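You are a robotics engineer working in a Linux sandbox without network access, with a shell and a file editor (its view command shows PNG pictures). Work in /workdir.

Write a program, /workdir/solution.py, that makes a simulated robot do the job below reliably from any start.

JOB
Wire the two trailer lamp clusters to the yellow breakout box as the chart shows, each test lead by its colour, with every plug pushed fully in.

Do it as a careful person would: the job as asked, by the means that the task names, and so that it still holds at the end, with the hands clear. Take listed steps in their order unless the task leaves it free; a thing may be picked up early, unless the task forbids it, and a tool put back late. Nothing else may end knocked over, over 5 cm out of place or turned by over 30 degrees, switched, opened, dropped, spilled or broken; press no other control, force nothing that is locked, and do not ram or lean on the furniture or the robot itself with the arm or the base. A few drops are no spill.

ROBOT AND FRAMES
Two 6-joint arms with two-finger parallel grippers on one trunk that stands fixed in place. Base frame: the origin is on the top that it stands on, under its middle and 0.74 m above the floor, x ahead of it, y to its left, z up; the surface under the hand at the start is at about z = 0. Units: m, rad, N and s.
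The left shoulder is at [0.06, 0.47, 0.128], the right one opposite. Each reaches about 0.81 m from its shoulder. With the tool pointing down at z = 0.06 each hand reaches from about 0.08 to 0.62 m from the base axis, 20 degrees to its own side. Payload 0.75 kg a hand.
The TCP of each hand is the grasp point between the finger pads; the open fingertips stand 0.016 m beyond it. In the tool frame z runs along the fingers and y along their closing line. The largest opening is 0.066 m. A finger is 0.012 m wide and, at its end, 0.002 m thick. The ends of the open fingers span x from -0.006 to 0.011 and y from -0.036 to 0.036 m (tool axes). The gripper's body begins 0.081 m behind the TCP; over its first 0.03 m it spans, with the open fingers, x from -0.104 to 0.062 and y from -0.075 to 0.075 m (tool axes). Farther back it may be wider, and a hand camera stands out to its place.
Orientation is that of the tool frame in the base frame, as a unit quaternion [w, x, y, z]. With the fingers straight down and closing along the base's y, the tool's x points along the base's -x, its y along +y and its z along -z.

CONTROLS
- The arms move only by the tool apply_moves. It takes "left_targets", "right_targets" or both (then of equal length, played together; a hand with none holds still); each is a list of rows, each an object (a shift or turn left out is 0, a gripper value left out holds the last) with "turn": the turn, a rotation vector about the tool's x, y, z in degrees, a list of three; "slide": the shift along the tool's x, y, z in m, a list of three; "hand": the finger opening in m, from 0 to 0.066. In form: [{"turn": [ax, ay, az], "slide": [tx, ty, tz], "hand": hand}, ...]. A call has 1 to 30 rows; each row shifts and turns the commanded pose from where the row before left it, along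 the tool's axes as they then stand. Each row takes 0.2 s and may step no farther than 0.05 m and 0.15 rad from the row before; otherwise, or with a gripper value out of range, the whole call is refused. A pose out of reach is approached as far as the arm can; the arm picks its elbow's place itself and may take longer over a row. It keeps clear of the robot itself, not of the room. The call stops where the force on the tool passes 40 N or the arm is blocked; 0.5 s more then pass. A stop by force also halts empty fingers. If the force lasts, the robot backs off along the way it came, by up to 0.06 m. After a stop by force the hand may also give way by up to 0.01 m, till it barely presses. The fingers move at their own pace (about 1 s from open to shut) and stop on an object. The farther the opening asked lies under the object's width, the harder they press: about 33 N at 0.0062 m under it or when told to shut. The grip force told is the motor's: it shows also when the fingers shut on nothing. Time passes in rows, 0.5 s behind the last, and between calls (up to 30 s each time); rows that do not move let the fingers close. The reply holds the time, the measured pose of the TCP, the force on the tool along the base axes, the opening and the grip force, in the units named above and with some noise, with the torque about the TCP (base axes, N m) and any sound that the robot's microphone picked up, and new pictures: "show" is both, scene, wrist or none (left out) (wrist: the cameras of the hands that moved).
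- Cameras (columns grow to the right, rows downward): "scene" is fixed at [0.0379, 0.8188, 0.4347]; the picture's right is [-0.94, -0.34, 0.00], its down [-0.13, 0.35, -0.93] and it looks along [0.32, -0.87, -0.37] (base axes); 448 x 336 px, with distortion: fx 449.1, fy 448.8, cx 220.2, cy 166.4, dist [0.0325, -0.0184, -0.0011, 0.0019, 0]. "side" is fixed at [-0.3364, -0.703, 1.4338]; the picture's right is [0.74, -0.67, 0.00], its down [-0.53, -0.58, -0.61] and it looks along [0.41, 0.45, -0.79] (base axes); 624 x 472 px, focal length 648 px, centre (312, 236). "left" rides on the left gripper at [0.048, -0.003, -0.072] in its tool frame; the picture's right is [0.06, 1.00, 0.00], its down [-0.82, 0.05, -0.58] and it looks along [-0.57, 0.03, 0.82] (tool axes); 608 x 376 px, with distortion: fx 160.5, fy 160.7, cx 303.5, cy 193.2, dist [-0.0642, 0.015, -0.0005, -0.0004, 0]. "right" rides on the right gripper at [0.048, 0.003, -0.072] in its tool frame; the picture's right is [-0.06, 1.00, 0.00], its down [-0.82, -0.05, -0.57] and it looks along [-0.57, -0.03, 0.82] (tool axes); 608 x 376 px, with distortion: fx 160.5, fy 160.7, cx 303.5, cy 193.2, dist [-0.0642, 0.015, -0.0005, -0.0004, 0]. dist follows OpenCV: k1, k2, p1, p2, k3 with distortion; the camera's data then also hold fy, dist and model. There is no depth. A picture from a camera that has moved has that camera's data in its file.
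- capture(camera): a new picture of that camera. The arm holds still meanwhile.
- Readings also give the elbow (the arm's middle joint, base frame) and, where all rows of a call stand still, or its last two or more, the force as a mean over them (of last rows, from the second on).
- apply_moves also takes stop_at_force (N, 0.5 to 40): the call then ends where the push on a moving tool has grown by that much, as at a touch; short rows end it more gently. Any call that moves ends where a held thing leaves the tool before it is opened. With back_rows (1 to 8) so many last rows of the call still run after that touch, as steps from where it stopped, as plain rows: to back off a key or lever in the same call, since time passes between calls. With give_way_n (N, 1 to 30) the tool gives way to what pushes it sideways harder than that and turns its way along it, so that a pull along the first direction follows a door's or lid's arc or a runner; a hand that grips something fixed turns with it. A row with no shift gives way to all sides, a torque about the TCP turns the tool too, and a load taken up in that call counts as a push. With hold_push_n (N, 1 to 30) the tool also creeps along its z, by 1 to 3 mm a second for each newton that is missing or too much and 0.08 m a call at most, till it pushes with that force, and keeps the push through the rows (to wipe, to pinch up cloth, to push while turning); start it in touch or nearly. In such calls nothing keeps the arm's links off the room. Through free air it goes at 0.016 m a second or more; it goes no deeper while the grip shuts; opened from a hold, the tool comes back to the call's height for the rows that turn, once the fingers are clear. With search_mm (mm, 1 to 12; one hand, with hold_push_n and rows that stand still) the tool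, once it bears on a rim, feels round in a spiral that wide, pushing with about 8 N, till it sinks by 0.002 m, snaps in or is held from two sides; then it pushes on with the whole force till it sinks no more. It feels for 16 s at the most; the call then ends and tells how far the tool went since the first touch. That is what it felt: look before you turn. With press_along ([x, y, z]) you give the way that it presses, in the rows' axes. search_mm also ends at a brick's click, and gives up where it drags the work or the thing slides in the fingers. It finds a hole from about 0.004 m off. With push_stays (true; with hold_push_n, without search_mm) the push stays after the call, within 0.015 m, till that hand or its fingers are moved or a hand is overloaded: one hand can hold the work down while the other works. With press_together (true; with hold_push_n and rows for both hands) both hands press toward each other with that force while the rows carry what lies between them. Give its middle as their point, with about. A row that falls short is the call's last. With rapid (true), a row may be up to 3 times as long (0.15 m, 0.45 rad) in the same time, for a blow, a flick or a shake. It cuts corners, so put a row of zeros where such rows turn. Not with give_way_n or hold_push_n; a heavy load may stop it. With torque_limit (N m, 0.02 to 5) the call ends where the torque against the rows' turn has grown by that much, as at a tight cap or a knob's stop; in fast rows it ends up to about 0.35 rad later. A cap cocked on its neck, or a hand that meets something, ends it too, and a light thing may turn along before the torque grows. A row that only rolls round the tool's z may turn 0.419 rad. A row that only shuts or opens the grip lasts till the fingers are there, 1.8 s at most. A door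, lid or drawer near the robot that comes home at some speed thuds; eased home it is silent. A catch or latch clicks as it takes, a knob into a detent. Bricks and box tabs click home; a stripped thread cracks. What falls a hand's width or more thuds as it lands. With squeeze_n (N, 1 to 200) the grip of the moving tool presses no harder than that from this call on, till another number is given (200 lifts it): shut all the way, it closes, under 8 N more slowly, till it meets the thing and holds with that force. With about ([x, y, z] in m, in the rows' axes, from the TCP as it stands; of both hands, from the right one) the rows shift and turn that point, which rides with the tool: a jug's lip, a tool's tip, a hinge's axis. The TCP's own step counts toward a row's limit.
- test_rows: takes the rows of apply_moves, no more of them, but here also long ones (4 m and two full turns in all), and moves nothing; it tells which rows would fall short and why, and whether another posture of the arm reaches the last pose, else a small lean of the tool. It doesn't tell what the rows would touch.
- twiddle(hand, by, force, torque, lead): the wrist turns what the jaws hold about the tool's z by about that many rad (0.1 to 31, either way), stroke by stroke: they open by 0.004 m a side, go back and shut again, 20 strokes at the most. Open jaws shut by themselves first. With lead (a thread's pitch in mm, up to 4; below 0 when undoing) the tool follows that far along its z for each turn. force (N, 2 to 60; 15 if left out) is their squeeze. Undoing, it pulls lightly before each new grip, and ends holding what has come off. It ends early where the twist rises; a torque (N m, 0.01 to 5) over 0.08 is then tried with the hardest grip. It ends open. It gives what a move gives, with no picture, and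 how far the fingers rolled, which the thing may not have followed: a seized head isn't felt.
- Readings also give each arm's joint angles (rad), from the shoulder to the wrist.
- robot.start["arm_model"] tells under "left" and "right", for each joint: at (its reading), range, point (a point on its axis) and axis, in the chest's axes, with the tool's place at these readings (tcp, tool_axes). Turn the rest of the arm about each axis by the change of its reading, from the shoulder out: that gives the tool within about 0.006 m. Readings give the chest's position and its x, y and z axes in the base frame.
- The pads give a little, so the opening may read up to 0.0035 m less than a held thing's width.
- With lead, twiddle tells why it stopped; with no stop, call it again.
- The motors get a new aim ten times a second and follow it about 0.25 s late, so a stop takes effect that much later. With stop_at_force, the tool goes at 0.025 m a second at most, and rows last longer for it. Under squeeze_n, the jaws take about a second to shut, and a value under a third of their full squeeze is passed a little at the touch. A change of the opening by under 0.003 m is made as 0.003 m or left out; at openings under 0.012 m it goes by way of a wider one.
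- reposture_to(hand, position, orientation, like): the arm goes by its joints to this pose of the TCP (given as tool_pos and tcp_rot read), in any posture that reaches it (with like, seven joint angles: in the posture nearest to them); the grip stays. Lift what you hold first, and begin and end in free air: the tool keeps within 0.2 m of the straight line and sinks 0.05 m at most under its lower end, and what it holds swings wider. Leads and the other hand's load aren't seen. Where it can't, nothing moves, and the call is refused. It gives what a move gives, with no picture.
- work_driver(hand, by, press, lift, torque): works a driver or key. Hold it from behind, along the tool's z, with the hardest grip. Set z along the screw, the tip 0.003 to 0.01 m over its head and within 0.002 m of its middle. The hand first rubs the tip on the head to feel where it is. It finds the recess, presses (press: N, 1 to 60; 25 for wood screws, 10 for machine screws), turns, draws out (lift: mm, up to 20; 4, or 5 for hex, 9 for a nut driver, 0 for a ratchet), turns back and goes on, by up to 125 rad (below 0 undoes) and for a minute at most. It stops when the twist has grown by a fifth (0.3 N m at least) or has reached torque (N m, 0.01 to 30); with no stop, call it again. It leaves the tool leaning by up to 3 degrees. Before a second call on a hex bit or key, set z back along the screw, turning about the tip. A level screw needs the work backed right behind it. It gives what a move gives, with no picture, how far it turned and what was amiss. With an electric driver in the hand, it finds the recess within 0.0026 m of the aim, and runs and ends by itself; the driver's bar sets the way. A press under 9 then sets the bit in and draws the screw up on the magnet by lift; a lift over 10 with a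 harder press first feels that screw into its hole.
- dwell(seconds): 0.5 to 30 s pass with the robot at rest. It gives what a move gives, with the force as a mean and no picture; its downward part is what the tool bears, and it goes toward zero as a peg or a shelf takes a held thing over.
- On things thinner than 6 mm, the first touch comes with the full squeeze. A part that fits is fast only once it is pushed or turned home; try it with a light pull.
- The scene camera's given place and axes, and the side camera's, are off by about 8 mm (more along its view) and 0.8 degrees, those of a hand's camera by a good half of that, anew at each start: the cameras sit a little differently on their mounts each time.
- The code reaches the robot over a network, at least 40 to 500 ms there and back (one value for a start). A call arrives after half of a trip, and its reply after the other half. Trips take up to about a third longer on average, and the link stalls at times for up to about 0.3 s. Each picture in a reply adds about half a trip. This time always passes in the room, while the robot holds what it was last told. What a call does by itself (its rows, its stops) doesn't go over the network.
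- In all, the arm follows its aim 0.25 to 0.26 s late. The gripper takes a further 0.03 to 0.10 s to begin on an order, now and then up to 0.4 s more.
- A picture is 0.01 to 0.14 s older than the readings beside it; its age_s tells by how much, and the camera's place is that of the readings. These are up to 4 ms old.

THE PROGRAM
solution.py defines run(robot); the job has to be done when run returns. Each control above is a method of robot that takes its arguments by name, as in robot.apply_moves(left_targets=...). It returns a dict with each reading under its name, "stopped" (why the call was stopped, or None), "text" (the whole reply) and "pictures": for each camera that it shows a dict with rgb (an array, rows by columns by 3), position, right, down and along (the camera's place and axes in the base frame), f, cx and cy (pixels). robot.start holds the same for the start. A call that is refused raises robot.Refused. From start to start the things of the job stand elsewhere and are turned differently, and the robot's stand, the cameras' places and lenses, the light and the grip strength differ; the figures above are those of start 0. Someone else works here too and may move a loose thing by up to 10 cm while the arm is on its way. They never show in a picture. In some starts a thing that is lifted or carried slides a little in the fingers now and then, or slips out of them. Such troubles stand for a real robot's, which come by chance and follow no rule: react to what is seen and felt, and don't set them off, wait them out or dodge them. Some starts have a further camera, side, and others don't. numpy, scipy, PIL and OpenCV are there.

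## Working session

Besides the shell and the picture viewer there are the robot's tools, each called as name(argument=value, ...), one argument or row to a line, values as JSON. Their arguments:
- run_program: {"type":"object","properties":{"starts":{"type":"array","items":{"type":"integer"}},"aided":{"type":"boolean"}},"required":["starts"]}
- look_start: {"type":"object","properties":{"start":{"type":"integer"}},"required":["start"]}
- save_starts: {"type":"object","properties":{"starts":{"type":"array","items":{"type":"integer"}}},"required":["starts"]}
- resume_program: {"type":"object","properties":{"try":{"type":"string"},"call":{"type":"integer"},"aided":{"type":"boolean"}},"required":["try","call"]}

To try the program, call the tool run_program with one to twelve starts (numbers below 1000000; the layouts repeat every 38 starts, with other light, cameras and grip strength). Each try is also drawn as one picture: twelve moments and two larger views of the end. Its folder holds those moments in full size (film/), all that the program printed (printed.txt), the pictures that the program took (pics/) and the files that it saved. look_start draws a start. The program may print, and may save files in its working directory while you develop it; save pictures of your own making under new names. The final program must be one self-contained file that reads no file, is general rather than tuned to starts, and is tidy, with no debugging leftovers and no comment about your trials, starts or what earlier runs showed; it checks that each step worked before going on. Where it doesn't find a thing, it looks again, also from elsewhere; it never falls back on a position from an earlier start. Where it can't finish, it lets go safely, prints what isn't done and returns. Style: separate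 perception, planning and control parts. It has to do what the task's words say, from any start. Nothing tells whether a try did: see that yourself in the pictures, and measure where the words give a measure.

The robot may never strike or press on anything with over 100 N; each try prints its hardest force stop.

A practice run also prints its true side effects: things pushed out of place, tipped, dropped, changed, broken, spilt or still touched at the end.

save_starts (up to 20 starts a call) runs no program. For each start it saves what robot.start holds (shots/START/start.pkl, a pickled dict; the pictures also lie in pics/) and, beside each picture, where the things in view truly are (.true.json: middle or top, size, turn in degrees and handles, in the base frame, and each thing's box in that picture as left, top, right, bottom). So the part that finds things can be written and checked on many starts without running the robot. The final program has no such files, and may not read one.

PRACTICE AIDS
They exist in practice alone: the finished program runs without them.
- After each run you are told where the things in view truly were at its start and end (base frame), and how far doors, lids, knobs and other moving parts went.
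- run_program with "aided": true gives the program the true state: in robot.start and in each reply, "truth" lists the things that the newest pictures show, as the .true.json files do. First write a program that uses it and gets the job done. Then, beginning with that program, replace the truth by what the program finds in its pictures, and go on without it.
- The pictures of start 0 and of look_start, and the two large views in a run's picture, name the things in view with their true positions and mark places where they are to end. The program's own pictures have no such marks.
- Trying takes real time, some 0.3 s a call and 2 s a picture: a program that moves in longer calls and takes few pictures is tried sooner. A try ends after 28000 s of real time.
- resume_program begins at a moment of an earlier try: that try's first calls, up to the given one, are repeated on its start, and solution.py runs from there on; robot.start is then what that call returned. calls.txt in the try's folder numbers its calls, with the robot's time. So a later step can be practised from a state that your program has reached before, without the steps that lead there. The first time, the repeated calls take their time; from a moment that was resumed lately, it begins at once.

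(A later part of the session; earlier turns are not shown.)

```bash
cd /workdir; sed -n 1,700p solution.py
```

```text
"""Wire two trailer lamp clusters to the yellow breakout box with six coloured test leads.

Parts: the job and its things, perception, planning, control, and the work itself.
Lengths are in metres unless multiplied by MM; poses are 4 x 4 matrices.
"""
from contextlib import suppress
from copy import copy
from dataclasses import dataclass, replace
from itertools import combinations, permutations, product

import cv2
import numpy as np
from scipy.optimize import least_squares
from scipy.spatial.transform import Rotation

MM = 1e-3
DEG = np.pi / 180

# ======================================================================================
# The job and its things
# ======================================================================================

# The wiring chart: each lead joins a socket of the box to a socket of a lamp cluster.
CHART = {
    "yellow": (("box", "L"), ("left", "TURN")),
    "blue": (("box", "54G"), ("left", "FOG")),
    "black": (("box", "58L"), ("left", "TAIL")),
    "brown": (("box", "58R"), ("right", "TAIL")),
    "red": (("box", "54"), ("right", "STOP")),
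    "green": (("box", "R"), ("right", "TURN")),
}
COLOUR_OF = {socket: colour for colour, sockets in CHART.items() for socket in sockets}

# A plug's frame lies in the middle of its body, with x toward the pin and z up.
HALF_BODY = 13 * MM
HALF_WIDTH = 6.5 * MM
PIN = 14 * MM
PIN_TIP = np.array([HALF_BODY + PIN, 0, 0])

# A unit's frame lies on the bench under the middle of its face, with x into the face and z up.
SOCKET_HEIGHT = 36 * MM

# Outline of one finger as the hand's camera sees it (tool frame, y from the pad outward).
FINGER = np.array([[-27.6, 7.7, -60], [0.2, 0, 16], [9.9, 0, 16], [9.9, 2.1, 16], [21.1, 26.2, -40]]) * MM
FINGER_HEEL = FINGER[2]
WIDE_OPEN = 66 * MM


def turn(vector):
    return cv2.Rodrigues(np.asarray(vector, float))[0]


def pose(rotation=np.eye(3), place=(0, 0, 0)):
    result = np.eye(4)
    result[:3, :3], result[:3, 3] = rotation, place
    return result


def flat(x, y, yaw=0.0, z=0.0):
    """The pose of a level thing."""
    return pose(turn([0, 0, yaw]), [x, y, z])


def inverse(frame):
    return pose(frame[:3, :3].T, -frame[:3, :3].T @ frame[:3, 3])


def apply(frame, points):
    return np.asarray(points) @ frame[:3, :3].T + frame[:3, 3]


def moved(frame, shift, spin=(0, 0, 0)):
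    """A pose shifted along the base axes and turned about its own origin."""
    return pose(turn(spin) @ frame[:3, :3], frame[:3, 3] + shift)


def difference(frame, other):
    """The shift and the turn, along the base axes, that take the other pose to this one."""
    return np.r_[frame[:3, 3] - other[:3, 3], Rotation.from_matrix(frame[:3, :3] @ other[:3, :3].T).as_rotvec()]


def heading(frame):
    return np.arctan2(frame[1, 0], frame[0, 0])


def wrap(angle):
    return (angle + np.pi) % (2 * np.pi) - np.pi


def tilted(tilt, yaw=0.0):
    """The tool's orientation with the fingers leaning forward from straight down."""
    return turn([0, 0, yaw]) @ turn([0, -tilt, 0]) @ np.diag([-1.0, 1.0, -1.0])


def corners(low, high):
    return np.stack(np.meshgrid(*zip(low, high)), -1).reshape(-1, 3)


def patch(xs, ys, z):
    """A level grid of points, given in mm; rows run along y and columns along x."""
    return np.stack(np.meshgrid(xs, ys, [z]), -1)[:, :, 0] * MM


# ======================================================================================
# Perception: cameras
# ======================================================================================


def sample(image, pixels, mode=cv2.INTER_LINEAR):
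    pixels = np.asarray(pixels, np.float32)
    return cv2.remap(image, pixels[..., 0], pixels[..., 1], mode)


def fill_hull(image, pixels, value):
    hull = cv2.convexHull(np.clip(pixels, -5000, 5000).astype(np.float32))
    cv2.fillConvexPoly(image, np.round(hull * 16).astype(np.int32), value, shift=4)


class Lens:
    def __init__(self, picture):
        self.focal = np.array([picture["f"], picture.get("fy", picture["f"])])
        self.centre = np.array([picture["cx"], picture["cy"]])
        self.distortion = np.array(picture.get("dist", np.zeros(5)), float)
        self.shape = picture["rgb"].shape[:2]

    def project(self, points):
        """Pixels of points given in the camera's frame."""
        depth = np.maximum(points[..., 2], MM)
        x, y = points[..., 0] / depth, points[..., 1] / depth
        k1, k2, p1, p2, k3 = self.distortion
        r2 = np.minimum(x * x + y * y, 9)
        gain = 1 + r2 * (k1 + r2 * (k2 + r2 * k3))
        bent = [x * gain + 2 * p1 * x * y + p2 * (r2 + 2 * x * x), y * gain + p1 * (r2 + 2 * y * y) + 2 * p2 * x * y]
        return np.stack(bent, -1) * self.focal + self.centre


def finger_points(mount, side, opening):
    """One finger's outline in the camera's frame."""
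    return apply(inverse(mount), (FINGER + [0, opening / 2, 0]) * [1, side, 1])


def finger_edges(lens, mount, opening):
    """Pixels along the edges of both fingers, with the outward normal at each."""
    pixels, normals = [], []
    for side in (1, -1):
        outline = finger_points(mount, side, opening)
        for a, b, span in ((0, 1, (0.05, 0.93, 16)), (1, 2, (0.3, 0.7, 4)), (3, 4, (0.08, 0.75, 14))):
            edge = outline[b] - outline[a]
            points = outline[a] + np.linspace(*span)[:, None] * edge
            along = lens.project(points + 0.01 * edge) - lens.project(points)
            pixels.append(lens.project(points))
            normals.append(side * along[:, ::-1] * [1, -1] / np.linalg.norm(along, axis=1)[:, None])
    return np.vstack(pixels), np.vstack(normals)


def fit_mount(lens, nominal, shots):
    """The camera's true pose on the hand, from pictures (opening, rgb) of the fingers over the bare bench.

    Also returns the share of the fingers' outline that agrees with it."""
    shots = [(opening, rgb.max(2).astype(np.float32)) for opening, rgb in shots]

    def mount(x):
        return nominal @ pose(turn(x[3:]), x[:3])

    def contrast(x):
        pixels, normals = finger_edges(lens, mount(x), shots[0][0])
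        outside, inside = sample(shots[0][1], np.stack([pixels + 3 * normals, pixels - 3 * normals]))
        return np.mean(outside - inside)

    def seen_edges(opening, grey, x, reach):
        pixels, normals = finger_edges(lens, mount(x), opening)
        steps = np.arange(-reach, reach + 0.01, 0.25)
        profile = sample(grey, pixels[:, None] + normals[:, None] * steps[:, None])
        dark, light = np.median(profile[:, :4], 1)[:, None], np.median(profile[:, -4:], 1)[:, None]
        lit = np.clip((profile - dark) / (light - dark + 1e-3), 0, 1).sum(1) * 0.25
        return opening, pixels + normals * (reach + 0.125 - lit)[:, None], (light - dark)[:, 0] > 60

    def misfit(x, edges):
        parts = [x / 0.01]
        for opening, seen, clear in edges:
            pixels, normals = finger_edges(lens, mount(x), opening)
            parts.append(((seen - pixels) * normals).sum(1)[clear] / 0.3)
        return np.concatenate(parts)

    grid = np.mgrid[-12:13:2, -12:13:2, -25:26:5].reshape(3, -1).T * MM
    x = max(np.c_[grid, 0 * grid], key=contrast)
    for reach in (7, 5, 3.5):
        edges = [seen_edges(opening, grey, x, reach) for opening, grey in shots]
        fit = least_squares(misfit, x, x_scale=0.01, loss="cauchy", args=(edges,))
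        x = fit.x
    return mount(x), np.sum(abs(fit.fun[6:]) < 2) / sum(len(seen) for _, seen, _ in edges)


def clear_of_fingers(lens, mount, opening):
    """A mask of the pixels that the gripper does not hide."""
    mask = np.ones(lens.shape, np.uint8)
    for side in (1, -1):
        root, toe, heel, rim, back = finger_points(mount, side, opening)
        inner = lens.project(np.vstack([np.linspace(root, toe, 8), heel]))
        outer = lens.project(np.linspace(rim, rim + 0.85 * (back - rim), 8))
        knee = outer[-1]
        out, up = np.sign(knee[0] - inner[-1, 0]), np.sign(inner[0, 1] - inner[-1, 1])
        far_side, far_top = lens.centre + [400 * out, 300 * up]
        beyond = [knee + [30 * out, -8 * up], [far_side, knee[1] - 20 * up], [far_side, far_top], [inner[0, 0], far_top]]
        cv2.fillPoly(mask, [np.round(np.vstack([inner, outer, beyond]) * 16).astype(np.int32)], 0, shift=4)
    return cv2.erode(mask, np.ones((3, 3)))


class View:
    """A picture of a hand's camera, with the state of the arm that took it."""

    def __init__(self, arm, rgb):
        self.arm, self.lens, self.rgb = arm, arm.lens, rgb
        self.image = rgb.astype(np.float32)
        self.reading, self.opening = arm.reading, arm.opening
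        self.sensitivity = arm.model.sensitivity(arm.joints, arm.reading)
        self.clear = clear_of_fingers(arm.lens, arm.mount, arm.opening)

    @property
    def tool(self):
        return self.arm.model.corrected(self.reading, self.sensitivity)

    @property
    def camera(self):
        return self.tool @ self.arm.mount

    def project(self, points):
        return self.lens.project(apply(inverse(self.camera), points))

    def hide(self, mask, frame, low, high):
        """Clears the part of a mask that a box, given in its own frame, covers."""
        points = np.stack(np.meshgrid(*np.linspace(low, high, 5).T), -1).reshape(-1, 3)
        points = apply(inverse(self.camera) @ frame, points)
        points = points[points[:, 2] > 0.3 * np.linalg.norm(points, axis=1)]
        if len(points) > 2:
            fill_hull(mask, self.lens.project(points), 0)


# ======================================================================================
# Perception: the box and the lamp clusters
# ======================================================================================

# Width and height of the print on the labels, in mm.
PRINT_SIZE = {"TURN": (27, 7.3), "STOP": (27, 7.5), "TAIL": (26, 9), "FOG": (26, 9), "58L": (22, 9), "L": (6.5, 9),
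              "54G": (24, 9), "54": (15, 9), "R": (7.5, 9), "58R": (24, 9), "LEFT LAMPS": (82, 10), "RIGHT LAMPS": (90, 10)}


def on_face(u, z):
    """The point of a unit's frame that lies u mm right of the face's middle and z mm over the bench."""
    u, z = np.broadcast_arrays(u, z)
    return np.stack([0 * u, -u, z], -1) * MM


class Drawing:
    """A picture of a unit's face, drawn in mm."""

    SCALE = 4

    def __init__(self):
        self.image = np.full((150 * self.SCALE, 250 * self.SCALE, 3), (150, 120, 85), np.float32)

    def pixel(self, u, z):
        return np.stack([np.asarray(u) + 125, 140 - np.asarray(z)], -1) * self.SCALE - 0.5

    def area(self, u, z, width, height):
        left, top = np.round(self.pixel(u - width / 2, z + height / 2) + 0.5).astype(int)
        return self.image[top:top + round(height * self.SCALE), left:left + round(width * self.SCALE)]

    def disc(self, u, z, diameter, colour):
        centre = tuple(np.round(self.pixel(u, z) * 16).astype(int))
        cv2.circle(self.image, centre, int(diameter * self.SCALE * 8), colour, -1, shift=4)

    def text(self, words, u, z, colour):
        ink = np.zeros((120, 70 * len(words)), np.uint8)
        cv2.putText(ink, words, (10, 90), cv2.FONT_HERSHEY_SIMPLEX, 3, 255, 13)
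        x, y, width, height = cv2.boundingRect(ink)
        area = self.area(u, z, *PRINT_SIZE[words])
        ink = cv2.resize(ink[y:y + height, x:x + width], area.shape[1::-1], interpolation=cv2.INTER_AREA)
        area += (np.array(colour) - area) * ink[..., None] / 255

    def template(self, us, zs, blur):
        """The drawing at these columns and rows, blurred by so many mm across and up."""
        pixels = self.pixel(*np.meshgrid(us, zs))
        low = np.maximum(pixels.min((0, 1)).astype(int) - 30, 0)
        high = pixels.max((0, 1)).astype(int) + 30
        part = self.image[low[1]:high[1], low[0]:high[0]]
        return sample(cv2.GaussianBlur(part, (0, 0), blur[0] * self.SCALE, sigmaY=blur[1] * self.SCALE), pixels - low)


class Unit:
    """The breakout box or a lamp cluster: how its face looks, and where it was last seen."""

    def __init__(self, name, labels, caption=None):
        self.name, self.frame = name, None
        self.width, height, pitch, label_width = (145, 126, 46, 32) if caption else (212, 72, 34, 30)
        self.low = np.array([-8 if caption else 0, -self.width / 2, 0]) * MM
        self.high = np.array([100, self.width / 2, height]) * MM
        self.drawing = Drawing()
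        self.drawing.area(0, height / 2 + 3, self.width, height - 6)[:] = (25, 22, 20) if caption else (190, 145, 20)
        self.sockets, self.marks = {}, {}
        for index, label in enumerate(labels):
            u = (index - (len(labels) - 1) / 2) * pitch
            self.sockets[label] = on_face(u, SOCKET_HEIGHT / MM)
            self.drawing.area(u, 54, label_width, 13 if caption else 12.5)[:] = (215, 200, 185)
            self.drawing.text(label, u, 54, (25, 22, 20))
            for diameter, colour in ((15, (165, 130, 90)), (9, (45, 38, 30)), (4.4, (10, 10, 10))):
                self.drawing.disc(u, SOCKET_HEIGHT / MM, diameter, colour)
            self.marks["label", label] = (u, 54, 38 if caption else 33, 18)
            self.marks["ring", label] = (u, SOCKET_HEIGHT / MM, 17, 17)
        if caption:
            self.drawing.text(caption, 0, 14, (190, 180, 170))
            self.marks["caption", "start"], self.marks["caption", "end"] = (-24, 14, 44, 14), (24, 14, 44, 14)

    def seat(self, label):
        """The pose of a plug that is fully home in a socket."""
        return self.frame @ pose(place=self.sockets[label] - [HALF_BODY, 0, 0])


def make_units():
    units = (Unit("left", ("TURN", "TAIL", "FOG"), "LEFT LAMPS"), Unit("box", ("58L", "L", "54G", "54", "R", "58R")),
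             Unit("right", ("STOP", "TAIL", "TURN"), "RIGHT LAMPS"))
    return {unit.name: unit for unit in units}


def correlate(image, valid, template, least_share):
    """Normalised correlation over the valid pixels only, and the valid share, at each offset."""

    def slide(a, b):
        return cv2.matchTemplate(np.ascontiguousarray(a), np.ascontiguousarray(b), cv2.TM_CCORR)

    valid, ones = valid.astype(np.float32), np.ones(template.shape[:2], np.float32)
    count = np.maximum(slide(valid, ones), 1)
    cross = image_spread = template_spread = 0
    for channel in range(3):
        a = (image[..., channel] - image[..., channel].mean()) * valid
        b = template[..., channel] - template[..., channel].mean()
        sum_a, sum_b = slide(a, ones), slide(valid, b)
        cross = cross + slide(a, b) - sum_a * sum_b / count
        image_spread = image_spread + slide(a * a, ones) - sum_a * sum_a / count
        template_spread = template_spread + slide(valid, b * b) - sum_b * sum_b / count
    score = cross / np.sqrt(np.maximum(image_spread, count) * np.maximum(template_spread, count))
    share = count / ones.size
    return np.where(share >= least_share, score, -1), share


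def summit(score):
    """Column, row and height of a score map's highest point, or None if that lies on its border."""
< truncated lines 348-412 >
...least:
            seen = on_face(u + (peak[0] - margin) * step, z - (peak[1] - margin) * step)
            found.append(Sighting(view, unit, mark, on_face(u, z), view.lens.project(apply(in_camera, seen))))
    return found


def calibrate(sightings):
    """Fits the errors of the arms' readings and the places of the units to all sightings together."""
    views = list({id(s.view): s.view for s in sightings}.values())
    models = list({id(v.arm): v.arm.model for v in views}.values())
    units = list({s.unit.name: s.unit for s in sightings}.values())
    groups = [(view, unit, [s for s in sightings if s.view is view and s.unit is unit]) for view in views for unit in units]
    groups = [(view, unit, np.array([s.point for s in seen]), np.array([s.pixel for s in seen]))
              for view, unit, seen in groups if seen]
    count = len(models) * len(ERROR_SPREAD)
    places = np.ravel([(*unit.frame[:2, 3], heading(unit.frame)) for unit in units])

    def misfit(x):
        for model, errors in zip(models, x[:count].reshape(len(models), -1)):
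            model.errors = errors * ERROR_SPREAD
        for unit, place in zip(units, x[count:].reshape(-1, 3)):
            unit.frame = flat(*place)
        parts = [(view.project(apply(unit.frame, points)) - pixels).ravel() / 0.4 for view, unit, points, pixels in groups]
        return np.concatenate(parts + [x[:count], (x[count:] - places) / 0.3])

    start = np.concatenate([model.errors / ERROR_SPREAD for model in models] + [places])
    misfit(least_squares(misfit, start, loss="soft_l1", x_scale="jac", max_nfev=30).x)


def fit_unit(sightings, frame, spread):
    """A unit's pose as one camera sees it: the given one, shifted and turned within spread (x, y, z, yaw).

    Also returns the sightings that agree with it."""
    view = sightings[0].view
    points, pixels = np.array([s.point for s in sightings]), np.array([s.pixel for s in sightings])

    def placed(x):
        x = x * spread
        return moved(frame, x[:3], [0, 0, x[3]])

    def misfit(x):
        return np.r_[(view.project(apply(placed(x), points)) - pixels).ravel() / 0.4, x]

    fit = least_squares(misfit, least_squares(misfit, np.zeros(4), loss="soft_l1").x, loss="cauchy", f_scale=2)
    errors = np.linalg.norm(fit.fun[:-4].reshape(-1, 2), axis=1)
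    return placed(fit.x), [s for s, error in zip(sightings, errors) if error < 4]


def track_unit(view, unit, frame, reach, spread, covered, in_camera=None):
    """A unit's pose near the given one, and the number of its marks that bear it out."""
    in_camera = inverse(view.camera) @ frame if in_camera is None else in_camera
    sightings = sight_marks(view, unit, in_camera, reach, covered, least=0.66)
    if not sightings:
        return frame, 0
    found, agreed = fit_unit(sightings, frame, spread)
    return found, len(agreed)


def find_moved_unit(view, unit, covered):
    """The pose of a unit that is no longer where it was, or None."""
    _, in_camera = search_face(view, unit, yaws=range(-36, 37, 12))
    frame = view.camera @ in_camera
    frame, agreed = track_unit(view, unit, flat(*frame[:2, 3], heading(frame)), 10, [0.02, 0.02, 0.002, 0.2], covered, in_camera)
    return frame if agreed >= 3 and np.linalg.norm((frame - unit.frame)[:2, 3]) < 0.15 else None


# ======================================================================================
# Perception: the leads
# ======================================================================================

# Each colour from brightly lit to shaded, as log(R/G), log(B/G) and log(G) relative to the bench's own colour.
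PALETTE = {
    "bench": [(-0.13, 0.1, 0.25), (0, 0, 0), (0.06, -0.07, -0.45), (0.12, -0.05, -1.2)],
    "black": [(-0.12, 0.2, -0.55), (-0.13, 0.25, -1.4), (0.1, 0.15, -1.9), (0.15, 0.1, -2.8)],
    "blue": [(-0.32, 0.45, -0.6), (-0.5, 0.55, -0.05), (-0.75, 0.85, -0.3), (-0.72, 1.05, -1.3), (-0.5, 0.95, -1.9), (-0.3, 0.7, -2.3)],
    "green": [(-0.45, -0.25, -0.25), (-0.7, -0.15, 0.2), (-1.2, -0.5, -0.1), (-1.15, -0.8, -0.8), (-0.6, -0.5, -1.9)],
    "yellow": [(-0.15, -0.4, 0.35), (-0.1, -0.9, 0.25), (0.1, -1.5, -0.05), (0.22, -1.65, -0.7), (0.25, -1.2, -1.4)],
    "brown": [(0.2, -0.07, -0.3), (0.42, -0.33, -0.65), (0.6, -0.62, -1.2), (0.72, -0.65, -1.9), (0.7, -0.3, -2.3)],
    "red": [(0.55, 0.18, -0.4), (1.0, 0.15, -0.95), (1.5, -0.2, -1.7), (1.8, 0, -2.4)],
}
CODE = {name: index + 1 for index, name in enumerate(PALETTE)}
UNSEEN, BENCH = 0, CODE["bench"]

# The part of the bench on which leads are looked for.
WORK_LOW, WORK_HIGH = np.array([0.06, -0.46]), np.array([0.56, 0.58])

# How far from a plug its cord may be taken to tow it.
TOW_RANGE = (0.04, 0.13)


def nearest_colours(relative):
    """The code of the palette's nearest colour for each pixel of a picture divided by the bench's colour."""
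    weights = np.float32([10, 10, 3.3])
    shades = [(CODE[name], shade) for name, line in PALETTE.items()
              for a, b in zip(line, line[1:]) for shade in np.linspace(a, b, 5)]
    codes, shades = np.uint8([code for code, _ in shades]), np.float32([shade for _, shade in shades]) * weights
    red, green, blue = np.moveaxis(np.log(relative), -1, 0)
    features = np.stack([red - green, blue - green, green], -1) * weights
    offsets = (shades * shades).sum(1) / 2
    return np.array([codes[np.argmax(row @ shades.T - offsets, 1)] for row in features])


def colour_codes(image, visible, bench_colour):
    """Colour codes of a picture, judged against the bench next to each pixel so that sheen and shadows cancel."""
    image, bench_colour = cv2.GaussianBlur(image, (0, 0), 0.5) + 8, np.float32(bench_colour) + 8
    bare = (nearest_colours(image / bench_colour) == BENCH) * visible
    bare = cv2.erode(bare, np.ones((3, 3))).astype(np.float32)
    weight = cv2.GaussianBlur(bare, (0, 0), 9)[..., None] + 0.02
    relative = image * weight / (cv2.GaussianBlur(image * bare[..., None], (0, 0), 9) + 0.02 * bench_colour)
    codes = nearest_colours(relative)
    codes[(codes == BENCH) & (relative[..., 1] < 0.5) | (relative.max(-1) < 0.15)] = CODE["black"]
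    # Rims of coloured things blur into hues of their own, and the shade beside them is dark.
    for rim, causes in (("black", ("blue", "green", "yellow", "red", "brown")), ("yellow", ("green",)), ("brown", ("yellow", "red"))):
        cause = cv2.dilate(np.isin(codes, [CODE[name] for name in causes]).astype(np.uint8), np.ones((3, 3)))
        codes[(codes == CODE[rim]) & (cause > 0)] = BENCH
    return codes


@dataclass
class Plug:
    colour: str
    frame: np.ndarray
    score: float

    @property
    def place(self):
        return self.frame[:2, 3]


def plug_parts():
    """Points whose convex hulls are a plug's body, its strain relief and the first bit of its cord."""
    angles = np.arange(8) * np.pi / 4

    def ring(x, radius):
        return np.c_[np.full(8, x), radius * np.cos(angles), radius * np.sin(angles)]

    half = np.array([HALF_BODY, HALF_WIDTH, HALF_WIDTH])
    body = np.vstack([corners(-size, size) for size in half - (1 - np.eye(3)) * MM])
    return body, np.vstack([ring(-13, 3.3), ring(-25, 2.3)]) * MM, np.vstack([ring(-25, 1.6), ring(-34, 1.6)]) * MM


PLUG_PARTS = plug_parts()


class BenchView:
    """What a view shows of the bench and the leads on it, as colour codes."""

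    def __init__(self, view, obstacles):
        self.view, self.eye = view, view.camera[:3, 3]
        visible = view.clear.copy()
        for box in obstacles:
            view.hide(visible, *box)
        points = self.grid(WORK_LOW, WORK_HIGH, MM)
        self.pixels = view.project(points)
        self.sharp = np.linalg.norm(points - self.eye, axis=-1) < min(0.4, 3.2 * self.eye[2])
        self.sharp &= sample(visible, self.pixels, cv2.INTER_NEAREST) > 0
        bare = sample(view.image, self.pixels[::4, ::4])[self.sharp[::4, ::4]]
        self.bench_colour = np.median(bare if len(bare) else view.image.reshape(-1, 3), 0)
        self.all_codes = colour_codes(view.image, visible, self.bench_colour)
        self.set_codes(self.all_codes * visible)

    def set_codes(self, codes):
        """Keeps the codes as the camera sees them, and as a plan of the bench."""
        self.codes, self.plan = codes, sample(codes, self.pixels, cv2.INTER_NEAREST) * self.sharp

    def foreign(self, colour):
        """A mask of what may be leads of other colours."""
        foreign = ~np.isin(self.codes, (UNSEEN, BENCH, CODE[colour]))
        return cv2.morphologyEx(foreign.astype(np.uint8), cv2.MORPH_OPEN, np.ones((2, 2)))

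    def uncovered(self, colour):
        """This view without the other leads: what they hide is unseen, or of this colour where that shows on both sides."""
        own = (self.codes == CODE[colour]).astype(np.uint8)
        bridged = cv2.morphologyEx(own, cv2.MORPH_CLOSE, cv2.getStructuringElement(cv2.MORPH_ELLIPSE, (13, 13)))
        bench = copy(self)
        bench.set_codes(np.where(cv2.dilate(self.foreign(colour), np.ones((7, 7))) > own, bridged * CODE[colour], self.codes))
        return bench

    @staticmethod
    def grid(low, high, step):
        """Points at the height of a lying plug's axis; rows run along y and columns along x."""
        x, y = np.meshgrid(*(a + step * np.arange(round((b - a) / step) + 1) for a, b in zip(low, high)))
        return np.stack([x, y, np.full_like(x, HALF_WIDTH)], -1)

    def codes_at(self, points):
        pixels = self.view.project(points)
        return sample(self.codes, pixels.reshape(-1, pixels.shape[-2], 2), cv2.INTER_NEAREST).reshape(pixels.shape[:-1])

    def outline_template(self, frame, step, radius):
        """+1 where the camera sees a plug that lies so, -1 in a band round it; drawn in the plan's plane."""
        size = 2 * round(radius / step) + 1
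        shape = np.zeros((size, size), np.uint8)
        for part in PLUG_PARTS:
            rays = apply(frame, part) - self.eye
            spots = self.eye[:2] + rays[:, :2] * (HALF_WIDTH - self.eye[2]) / rays[:, 2:]
            fill_hull(shape, (spots - frame[:2, 3]) / step + size // 2, 1)
        band = cv2.dilate(shape, cv2.getStructuringElement(cv2.MORPH_ELLIPSE, (2 * round(3 * MM / step) + 1,) * 2))
        template = 2 * shape.astype(np.float32) - band
        return template / np.abs(template).sum()

    def match(self, colour, place, headings, step, reach):
        """The plug that best explains the picture within reach of a place, at one of these headings."""
        radius, reach = 44 * MM, round(reach / step) * step
        codes = self.codes_at(self.grid(place - radius - reach, place + radius + reach, step))
        evidence = np.select([codes == CODE[colour], codes == BENCH, codes == UNSEEN], [1, -1, 0], -0.45).astype(np.float32)
        best = None
        for angle in headings:
            template = self.outline_template(flat(*place, angle, HALF_WIDTH), step, radius)
            _, score, _, spot = cv2.minMaxLoc(cv2.matchTemplate(evidence, template, cv2.TM_CCORR))
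            if best is None or score > best.score:
                best = Plug(colour, flat(*(place - reach + step * np.array(spot)), wrap(angle), HALF_WIDTH), score)
        return best

    def refine(self, plug):
        for spread, step, reach in ((12 * DEG, MM, 5 * MM), (3 * DEG, 0.5 * MM, 2 * MM)):
            plug = self.match(plug.colour, plug.place, heading(plug.frame) + np.linspace(-spread, spread, 7), step, reach)
        return plug

    def settle(self, plug):
        """The better fit of a plug and of the one that lies the other way round."""
        reversed_plug = replace(plug, frame=plug.frame @ flat(-3 * MM, 0, np.pi))
        return max(self.refine(plug), self.refine(reversed_plug), key=lambda p: p.score)

    def plugs(self, colour, near=None, least=0.5):
        """The plugs of a colour that lie on the bench (within 0.06 m of near, if given), best match first."""
        solid = cv2.GaussianBlur((self.plan == CODE[colour]).astype(np.float32), (0, 0), 5)
        found = []
        for _ in range(24):
            _, density, _, spot = cv2.minMaxLoc(solid)
            if density < 0.5:
                break
            cv2.circle(solid, spot, 16, 0, -1)
            place = WORK_LOW + np.array(spot) * MM
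            if near is not None and np.linalg.norm(place - near) > 0.06:
                continue
            plug = self.match(colour, place, np.arange(0, 360, 15) * DEG, MM, 12 * MM)
            if plug.score > least - 0.15:
                found.append(self.settle(plug))
        return distinct([plug for plug in found if plug.score > least])

    def find_again(self, plug):
        """A plug that was seen before, as it lies now, or None."""
        unmoved = self.refine(self.match(plug.colour, plug.place, [heading(plug.frame)], MM, 6 * MM))
        found = self.plugs(plug.colour, plug.place)
        if unmoved.score > 0.36:
            found = distinct(found + [replace(unmoved, score=unmoved.score + 0.12)])
        return min(found, key=lambda p: np.linalg.norm(p.place - plug.place), default=None)

    def cord_stretches(self, plug):
        """Level poses on straight stretches of a plug's cord, within TOW_RANGE of it and heading for it."""
        points = WORK_LOW + np.argwhere(self.plan.T == CODE[plug.colour]) * MM
        stretches = []
        for point in points[::12]:
            around = points[np.linalg.norm(points - point, axis=1) < 12 * MM]
            middle = around.mean(0)
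            if TOW_RANGE[0] < np.linalg.norm(plug.place - middle) < TOW_RANGE[1] and len(around) > 30:
                spreads, axes = np.linalg.eigh(np.cov(around.T))
                along = axes[:, 1] * np.sign(axes[:, 1] @ (plug.place - middle))
                if spreads[0] < (2.5 * MM) ** 2 and spreads[1] > (5.5 * MM) ** 2:
                    stretches.append(flat(*middle, np.arctan2(along[1], along[0]), HALF_WIDTH))
        return stretches

    def foreign_share(self, points, colour):
        """The share of the points (rows of them) that may lie on a lead of another colour."""
        return sample(self.foreign(colour), self.view.project(points), cv2.INTER_NEAREST).mean()


def distinct(plugs):
    """The best of each group of plugs that stand for the same one, best first."""
    kept = []
    for plug in sorted(plugs, key=lambda p: -p.score):
        gaps = [abs(apply(inverse(other.frame), plug.frame[:3, 3])[:2]) for other in kept if other.colour == plug.colour]
        if not any(np.all(gap < [28 * MM, 11 * MM]) for gap in gaps):
            kept.append(plug)
    return kept


# Distances outward of an edge of a held plug at which it is looked for.
EDGE_STEPS = np.arange(-11, 11.01, 0.1) * MM


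def find_outline(profile, own):
    """The index at which a profile of colours passes from the plug to what lies behind it, or None."""
    share = np.convolve(own, np.ones(25) / 25)
    drop = share[:len(own)] - share[24:]
    index = 25 + np.argmax(drop[25:-25])
    if drop[index] < 0.5:
        return None
    for _ in range(2):
```

```bash
cd /workdir; sed -n 700,1130p solution.py
```

```text
    for _ in range(2):
        window = profile[max(index - 18, 0):index + 19]
        inside, outside = window[:6].mean(0), window[-6:].mean(0)
        share = np.clip((window - outside) @ (inside - outside) / (np.sum((inside - outside) ** 2) + 1), 0, 1)
        index = min(max(index - 18, 0) + round(share.sum() - 0.5), len(own) - 1)
    return index


def find_highlight(profile, own):
    """The index at which a profile of colours crosses a bright line on the plug, or None."""
    light = np.log(profile.mean(1) + 8)
    over_top, over_rear = light[12:-12] - light[24:], light[12:-12] - light[:-24]
    ridge = np.minimum(over_top + 0.3 * over_rear, 4 * over_rear + 0.05) * (np.convolve(own, np.ones(25) / 25, "valid") > 0.6)
    return 12 + ridge.argmax() if ridge.max() > 0.08 else None


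# The front top, rear top and rear bottom edges of a plug, all in mm: where each lies, the sets of strips
# across it that are tried (clear of the pin and the cord), what it looks like, and how exactly it is found.
PLUG_EDGES = (((12.6, 0, 6.1), [(-4, -3, 3, 4)], find_outline, 0.15),
              ((-12.6, 0, 5.7), [range(-4, 5)], find_highlight, 0.2),
              ((-12.6, 0, -6.1), [(-5.2, -4.6, 4.6, 5.2), (-5.2, -4.6), (4.6, 5.2)], find_outline, 0.4))


def edge_shift(view, mask, held, corner, strip_sets, find):
    """How far outward of where its assumed pose in the tool puts it an edge of a held plug is seen.

    Returns the outward direction in the tool's frame and the distance, or None."""
    edge = apply(held, corner)
    ray = (edge - view.arm.mount[:3, 3]) * [1, 0, 1]
    outward = np.sign(corner[2]) * np.cross(ray, held[:3, 1]) / np.linalg.norm(ray)
    for strips in strip_sets:
        points = edge + EDGE_STEPS[:, None] * outward + np.array(strips)[:, None, None] * MM * held[:3, 1]
        pixels = view.lens.project(apply(inverse(view.arm.mount), points))
        index = find(sample(view.image, pixels).mean(0), sample(mask, pixels, cv2.INTER_NEAREST).mean(0))
        if index is not None:
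            return outward, EDGE_STEPS[index]
    return None


def slipped(held, ahead, above, pitch):
    """A plug's pose, shifted along its own axes and with its pin turned up."""
    return held @ pose(turn([0, -pitch, 0]), [ahead, 0, above])


def along_sight(arm, held, ahead):
    """A held plug's pose, moved so far ahead along the camera's line of sight."""
    ray = (held[:3, 3] - arm.mount[:3, 3]) * [1, 0, 1]
    return moved(held, ahead * ray / (ray @ held[:3, 0]))


def measure_hold(view, colour, held):
    """How a held plug has slipped (ahead, above, pitch) from its assumed pose in the tool, or None if that isn't seen clearly."""
    bench = BenchView(view, [])
    mask = bench.all_codes == CODE[colour]
    if colour in ("black", "brown"):
        mask |= (bench.all_codes == CODE["black"]) | np.all(view.image < 0.45 * bench.bench_colour, -1)
    mask = cv2.morphologyEx(mask.astype(np.uint8), cv2.MORPH_CLOSE, np.ones((7, 1)))
    slip = np.zeros(3)
    for _ in range(3):
        guess, missing = slipped(held, *slip), []
        rows, values = list(np.diag(1 / np.array([5 * MM, 2 * MM, 10 * DEG]))), [0.0, 0.0, 0.0]
        for corner, strip_sets, find, spread in PLUG_EDGES:
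            seen = edge_shift(view, mask, guess, np.array(corner) * MM, strip_sets, find)
            missing.append(seen is None)
            if seen:
                swing = guess[:3, :3] @ [-corner[2] * MM, 0, corner[0] * MM]
                rows.append(seen[0] @ np.c_[held[:3, [0, 2]], swing] / (spread * MM))
                values.append(seen[1] / (spread * MM) + rows[-1] @ slip)
        slip = np.linalg.lstsq(rows, values, rcond=None)[0]
    return None if any(missing[:2]) or np.linalg.norm(rows @ slip - values) > 4.2 else slip


# ======================================================================================
# Planning: the arms' geometry
# ======================================================================================

# How far the readings may be off: six joint offsets, the tool's place and turn, height, and two joints' sag.
ERROR_SPREAD = np.r_[[0.03] * 6, [0.004] * 3, [0.015] * 3, 0.003, 0.01, 0.01]
MOVING_JOINTS = [0, 1, 3, 4, 5, 6]
SHOULDER_LIFT, WRIST_BEND = 1, 4
JOINT_STIFFNESS = np.array([75, 250, 300, 75, 150, 50.0])
JOINT_FRICTION = np.array([2.5, 13, 8, 4, 4, 3.5]) / 1000
LEAST_SLACK = 15 * MM
ROW_SHIFT, ROW_TURN = 0.04, 0.13


def between(first, last):
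    """Poses at a row's distance from each other, on the straight way from one pose to another."""
    gap = difference(last, first)
    count = int(max(np.linalg.norm(gap[:3]) / ROW_SHIFT, np.linalg.norm(gap[3:]) / ROW_TURN)) + 1
    return [moved(first, gap[:3] * share, gap[3:] * share) for share in np.arange(1, count + 1) / count]


class ArmModel:
    """An arm's kinematics, and the errors by which its readings differ from its true pose."""

    def __init__(self, start, name):
        model, chest = start["arm_model"][name], np.array(start["chest position"])
        self.rest, self.ranges = np.array(model["at"])[MOVING_JOINTS], np.array(model["range"])[MOVING_JOINTS]
        self.points, self.axes = np.array(model["point"])[MOVING_JOINTS] + chest, np.array(model["axis"])[MOVING_JOINTS]
        self.axes = self.axes / np.linalg.norm(self.axes, axis=1)[:, None]
        self.tool = pose(Rotation.from_matrix(np.transpose(model["tool_axes"])).as_matrix(), model["tcp"] + chest)
        self.shoulder, elbow, wrist = self.points[[1, 2, 4]]
        self.wrist = apply(inverse(self.tool), wrist)
        self.span = np.linalg.norm(elbow - self.shoulder) + np.linalg.norm(wrist - elbow)
        self.errors = np.zeros(len(ERROR_SPREAD))

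    def forward(self, joints):
        """The tool's pose and the Jacobian at these joint angles."""
        chain, axes, points = np.eye(4), [], []
        for axis, point, angle in zip(self.axes, self.points, joints - self.rest):
            axes.append(chain[:3, :3] @ axis)
            points.append(apply(chain, point))
            rotation = turn(axis * angle)
            chain = chain @ pose(rotation, point - rotation @ point)
        tool = chain @ self.tool
        return tool, np.vstack([np.cross(axes, tool[:3, 3] - points).T, np.transpose(axes)])

    def solve(self, goal, joints=None):
        """Joint angles that put the tool at a pose, or None."""
        joints = self.rest if joints is None else joints
        for _ in range(40):
            tool, jacobian = self.forward(joints)
            gap = difference(goal, tool)
            if abs(gap).max() < 1e-4:
                return joints
            step = np.linalg.lstsq(jacobian, gap, rcond=None)[0]
            joints = joints + step * min(1, 0.3 / abs(step).max())
        return None

    def allows(self, joints):
        return joints is not None and np.all((self.ranges[:, 0] + 0.1 < joints) & (joints < self.ranges[:, 1] - 0.1))

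    def follow(self, joints, goal):
        """The joint angles after a straight move from these to a true pose; None if a joint ends or the wrist straightens on the way."""
        for reading in between(self.forward(joints)[0], self.reading_for(goal, joints)):
            joints = self.solve(reading, joints)
            if not self.allows(joints) or joints[WRIST_BEND] < 0.2:
                return None
        return joints

    def slack(self, reading):
        """By how much the arm could reach farther than this reading; negative if it cannot get there."""
        slack = self.span - np.linalg.norm(apply(reading, self.wrist) - self.shoulder)
        if slack < 0:
            return slack
        return slack if self.allows(self.solve(reading)) else -0.1

    def reaches(self, goal, slack=LEAST_SLACK):
        """Whether the tool can truly take this pose with so much slack, and with the wrist bent enough to steer it."""
        if self.slack(goal) < 0 or abs(self.solve(goal)[WRIST_BEND]) < 0.25:
            return False
        return self.slack(self.reading_for(goal, self.rest)) > slack

    def within_reach(self, reading):
        """The reading, drawn toward the shoulder if it is too far out."""
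        inward = (self.shoulder - reading[:3, 3]) * [1, 1, 0]
        for distance in np.arange(0, 0.15, 0.005):
            drawn = moved(reading, inward * distance / np.linalg.norm(inward))
            if self.slack(drawn) > 0.8 * LEAST_SLACK:
                return drawn
        return reading

    def sensitivity(self, joints, reading):
        """How each of the errors shifts and turns the tool."""
        jacobian = self.forward(joints)[1]
        result = np.zeros((6, len(ERROR_SPREAD)))
        result[:, :6], result[:3, 6:9], result[3:, 9:12], result[2, 12] = jacobian, reading[:3, :3], reading[:3, :3], 1
        for column, joint in ((13, 1), (14, 2)):
            lever = (jacobian[:3, joint] + np.cross(jacobian[3:, joint], -0.12 * reading[:3, 2]))[2]
            result[:, column] = jacobian[:, joint] * lever / 0.4
        return result

    def corrected(self, reading, sensitivity):
        """The tool's true pose at a reading."""
        error = sensitivity @ self.errors
        return moved(reading, error[:3], error[3:])

    def reading_for(self, goal, joints):
        """The reading at which the tool truly has this pose."""
        reading = goal
        for _ in range(2):
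            solved = self.solve(reading, joints)
            joints = joints if solved is None else solved
            error = self.sensitivity(joints, reading) @ self.errors
            reading = moved(goal, -error[:3], -error[3:])
        return reading

    def give(self, joints, force, lever):
        """The angles by which the joints' aims must lead them so that the tool exerts a force at a lever."""
        return self.forward(joints)[1].T @ np.r_[force, np.cross(lever, force)] / JOINT_STIFFNESS

    def drag(self, joints, shift, spin=(0, 0, 0)):
        """The angles by which the joints' aims must lead them to overcome their friction in such a motion of the tool."""
        return JOINT_FRICTION * np.tanh(np.linalg.solve(self.forward(joints)[1], np.r_[shift, spin]) / 0.004)


# ======================================================================================
# Planning: grips, and which plug goes where next
# ======================================================================================

NARROW_OPEN = 24 * MM
CORD_LENGTH = 0.38
HEEL_HEIGHT = 3 * MM
HOVER = 60 * MM

# How far the pin of a dangling lead hangs below the TCP, and the heights at which it is clear of the bench and just lies on it.
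HANGING = 0.46
ALOFT, PAID_OUT = HANGING + 0.07, HANGING - 0.12

# The two rolls about its pin, toward the arm's own side, between which a plug is wriggled in; the first is the approach's.
WRIGGLES = np.array([(0, 24), (0, -24), (10, 32), (18, 38)]) * DEG

# Beyond these leans at a socket, the gripper would come too near the lamps' lenses or the bench.
SEATING_TILTS = (22 * DEG, 50 * DEG)


def gripper_points(opening):
    """Points on the outside of the fingers, their rail and the bracket above it (tool frame)."""
    fingers = [(16, 0, 10, 2.5), (-3, -7, 14, 11.5), (-22, -14, 18, 20.5), (-40, -21, 22, 29.5), (-60, -28, 28, 35.5)]
    body = [(-66, -26, 26, 75), (-95, -26, 26, 75), (-81, -42, 62, 22), (-95, -104, -70, 24), (-130, -104, -70, 24)]
    sections = [(z, x0, x1, half + opening / MM / 2) for z, x0, x1, half in fingers] + body
    return np.array([(x, y, z) for z, x0, x1, half in sections
                     for x in np.linspace(x0, x1, 3) for y in np.linspace(-half, half, 5)]) * MM


@dataclass(frozen=True)
class Grip:
    """How the fingers take a plug by its sides: leaning forward, turned from its axis, and how far behind its middle."""

    tilt: float
    twist: float
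    back: float

    def on(self, plug_frame):
        """The tool's pose for a plug that lies so."""
        rotation = tilted(self.tilt, self.twist)
        heel = turn([0, 0, self.twist]) @ [-5 * MM, 0, HEEL_HEIGHT - HALF_WIDTH] - [self.back, 0, min(0.05 * self.back, 3 * MM)]
        return plug_frame @ pose(rotation, heel - rotation @ FINGER_HEEL)

    @property
    def tows(self):
        return self.back > TOW_RANGE[0]

    @property
    def opening(self):
        return NARROW_OPEN + 20 * MM * abs(np.sin(self.twist)) + 8 * MM * self.tows

    @property
    def shut(self):
        """The grip once the closing fingers have turned the plug in line with them."""
        return replace(self, twist=np.pi * round(self.twist / np.pi))


def list_grips(tilts, twists, backs):
    return [Grip(tilt * DEG, twist * DEG, back * MM) for back, twist, tilt in product(backs, twists, tilts)]


SEATING_GRIPS = list_grips((30, 38), (0, 20, -20, 40, -40), (0,))
SHIFTING_GRIPS = list_grips((30, 15, 45, 0), (0, 20, -20, 40, -40, 180, 150, -150), (0, 18))


def backed(tool, distance):
    """A tool pose drawn back along its fingers."""
    return moved(tool, -distance * tool[:3, 2])


def aloft(arm, place, height=ALOFT, tilt=90, swings=(15, 30, 45)):
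    """The poses over a place that the arm reaches, with the fingers at a tilt and swung away from its shoulder (degrees)."""
    axis = -arm.side * np.array([0, 0, 1] if tilt > 45 else [1, 0, 0])
    goals = (pose(turn(swing * DEG * axis) @ tilted(tilt * DEG), [*place, height]) for swing in swings)
    return (goal for goal in goals if arm.model.reaches(goal, 2 * LEAST_SLACK))


def way_aloft(arm, front, forward):
    """Poses that take a plug up from the bench.

    Forward and pin up, it sheds a cord that crosses behind the fingers; backward and pin down, one that lies ahead of them."""
    x, y = arm.tool[:2, 3]
    ahead, behind = min(x + 0.07, front - 0.06), min(x - 0.05, front - 0.14)
    stages = [((x + 2 * ahead) / 3, 0.11, 55), (ahead, 0.18, 80)] if forward else [(behind, 0.07, 0), (behind, 0.23, 10)]
    way = [backed(arm.tool, 0.04)]
    joints = arm.model.follow(arm.joints, way[0])
    joints = arm.joints if joints is None else joints
    for place, *stage in [(*stage, (0, 20, 40)) for stage in stages + [(ahead, 0.27, 90)]] + [(x,)]:
        for goal in (goal for inward in (0, 0.04, 0.08) for goal in aloft(arm, [place, y - inward * arm.side], *stage)):
            after = arm.model.follow(joints, goal)
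            if after is not None:
                way, joints = way + [goal], after
                break
    return way


def over_landing(arm, spot):
    """The pose from which the plug that dangles from an arm's lead comes down on a spot, or None."""
    return next(aloft(arm, apply(spot, PIN_TIP + [10 * MM, 0, 0])[:2]), None)


def rolled(plug_frame, roll):
    """A plug's pose rolled about its pin; a positive roll leans the hand to the left."""
    return plug_frame @ pose(turn([-roll, 0, 0]))


def clearance(points, boxes):
    """The least distance of any of the points from any of the boxes (frame, low, high)."""
    gaps = [1.0]
    for frame, low, high in boxes:
        local = apply(inverse(frame), points)
        gaps.append(np.linalg.norm(np.maximum(0, np.maximum(low - local, local - high)), axis=-1).min())
    return min(gaps)


def cord_path(first, second):
    """Roughly where a lead's cord lies between its plugs' poses, seen from above."""
    ends = [apply(frame, [-25 * MM, 0, 0])[:2] for frame in (first, second)]
    t = np.linspace(0, 1, 60)[:, None]
    for handle in np.arange(0.02, 0.3, 0.01):
        path = (ends[0] * (1 - t) ** 3 + 3 * (ends[0] - handle * first[:2, 0]) * (1 - t) ** 2 * t
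                + 3 * (ends[1] - handle * second[:2, 0]) * (1 - t) * t ** 2 + ends[1] * t ** 3)
        if np.linalg.norm(np.diff(path, axis=0), axis=1).sum() > CORD_LENGTH - 0.02:
            break
    return path


def in_shadow(seat, place):
    """Whether a plug at this place on the bench would lie beneath one that is seated so."""
    x, y, _ = apply(inverse(seat), [*place, 0])
    return x > -50 * MM and abs(y) < 22 * MM


@dataclass
class Step:
    """Pick a plug up with an arm and seat it in a socket, wriggling between rolls, or lay it at a spot on its way there.

    The mate is the pose of the lead's other plug. If the lead is to be lifted clear first, it is where that plug is to land."""

    plug: Plug
    socket: tuple
    mate: np.ndarray
    arm: object = None
    grip: Grip = None
    rolls: np.ndarray = None
    spot: np.ndarray = None
    lift_clear: bool = False
    cost: float = 0.0


class Scene:
    """What is known of the units, the seated plugs and the loose ones, and of the steps that failed."""

    def __init__(self, shoulders):
        self.units, self.shoulders = make_units(), np.array(shoulders)[:, :2]
        self.seated, self.topmost = set(), None
        self.plugs, self.benches, self.failures = [], [], []

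    @property
    def front(self):
        """The x of the nearest unit's face."""
        return min(unit.frame[0, 3] for unit in self.units.values())

    def seat(self, socket):
        return self.units[socket[0]].seat(socket[1])

    def open_sockets(self, colour):
        return [socket for socket in CHART[colour] if socket not in self.seated]

    def plugs_of(self, colour):
        return [plug for plug in self.plugs if plug.colour == colour]

    def may_be_buried(self, colour):
        """Whether a lead is still loose and may lie under others."""
        return colour != self.topmost and len(self.open_sockets(colour)) == 2

    def obstacles(self, margin=0.0, without=None):
        """Boxes (frame, low, high) round the units and the seated plugs."""
        boxes = [(unit.frame, unit.low, unit.high) for name, unit in self.units.items() if name != without]
        boxes += [(self.seat(socket), np.array([-25, -7, -7]) * MM, np.array([13, 7, 7]) * MM) for socket in self.seated]
        return [(frame, low - margin, high + margin) for frame, low, high in boxes]

    def failed_grips(self, plug):
        """The grips of the steps that failed with this plug where it lies now."""
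        return [step.grip for step in self.failures if step.plug.colour == plug.colour
                and (step.grip.tows or np.linalg.norm(step.plug.place - plug.place) < 33 * MM)]

    def trust(self, plug):
        """A plug's score, lowered where it was tried in vain, and by the arms' feet and beyond the lamps, where other things stand."""
        aside = not self.units["right"].frame[1, 3] - 0.135 < plug.place[1] < self.units["left"].frame[1, 3] + 0.2
        aside |= np.linalg.norm(self.shoulders - plug.place, axis=1).min() < 0.14
        return plug.score - 0.2 * aside - min(0.03 * len(self.failed_grips(plug)), 0.2) * (plug.score < 0.7)

    def take_in(self, found):
        """Keeps the likeliest of the plugs found, as many of each colour as are still loose."""
        self.plugs = []
        for colour in CHART:
            likely = [plug for plug in distinct([p for p in found if p.colour == colour]) if self.trust(plug) > 0.47]
            self.plugs += sorted(likely, key=self.trust, reverse=True)[:len(self.open_sockets(colour))]

    def busy_share(self, points, colour):
        """The share of the points (rows of them) at which the nearest view shows neither bench nor this colour."""
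        middle = points.reshape(-1, 3).mean(0)
        codes = np.full(points.shape[:-1], UNSEEN)
        for bench in sorted(self.benches, key=lambda b: np.linalg.norm(b.eye[:2] - middle[:2])):
            codes = np.where(codes == UNSEEN, bench.codes_at(points), codes)
            if np.all(codes != UNSEEN):
                break
        return np.mean(np.where(codes == UNSEEN, 0.1, (codes != BENCH) & (codes != CODE[colour])))

    def clutter(self, plug):
        """How much of the room that the fingers need at a plug is taken by other leads."""
        return self.busy_share(apply(plug.frame, patch(range(-18, 15), range(-14, 15), 6)), plug.colour)


class Planner:
    def __init__(self, scene, arms):
        self.scene, self.arms = scene, arms

    def nearest_arms(self, frame):
        return sorted(self.arms, key=lambda arm: np.linalg.norm(arm.model.shoulder - frame[:3, 3]))

    def can_grip(self, arm, plug_frame, grip, slack=LEAST_SLACK):
        tool, outline = grip.on(plug_frame), gripper_points(grip.opening)
        if abs(wrap(heading(plug_frame) + grip.twist)) > 105 * DEG:
            return False
        points = np.vstack([apply(backed(tool, back), outline) for back in (0, 0.02, 0.04, HOVER)])
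        if clearance(points, self.scene.obstacles()) < 3 * MM:
            return False
        return arm.model.reaches(tool, slack) and arm.model.reaches(backed(tool, HOVER), slack)

    def can_wriggle(self, arm, socket, grip, rolls):
        outline, others = gripper_points(2 * HALF_WIDTH), self.scene.obstacles(without=socket[0])
        tools = [grip.shut.on(rolled(self.scene.seat(socket), roll)) for roll in np.linspace(*rolls, 3)]
```

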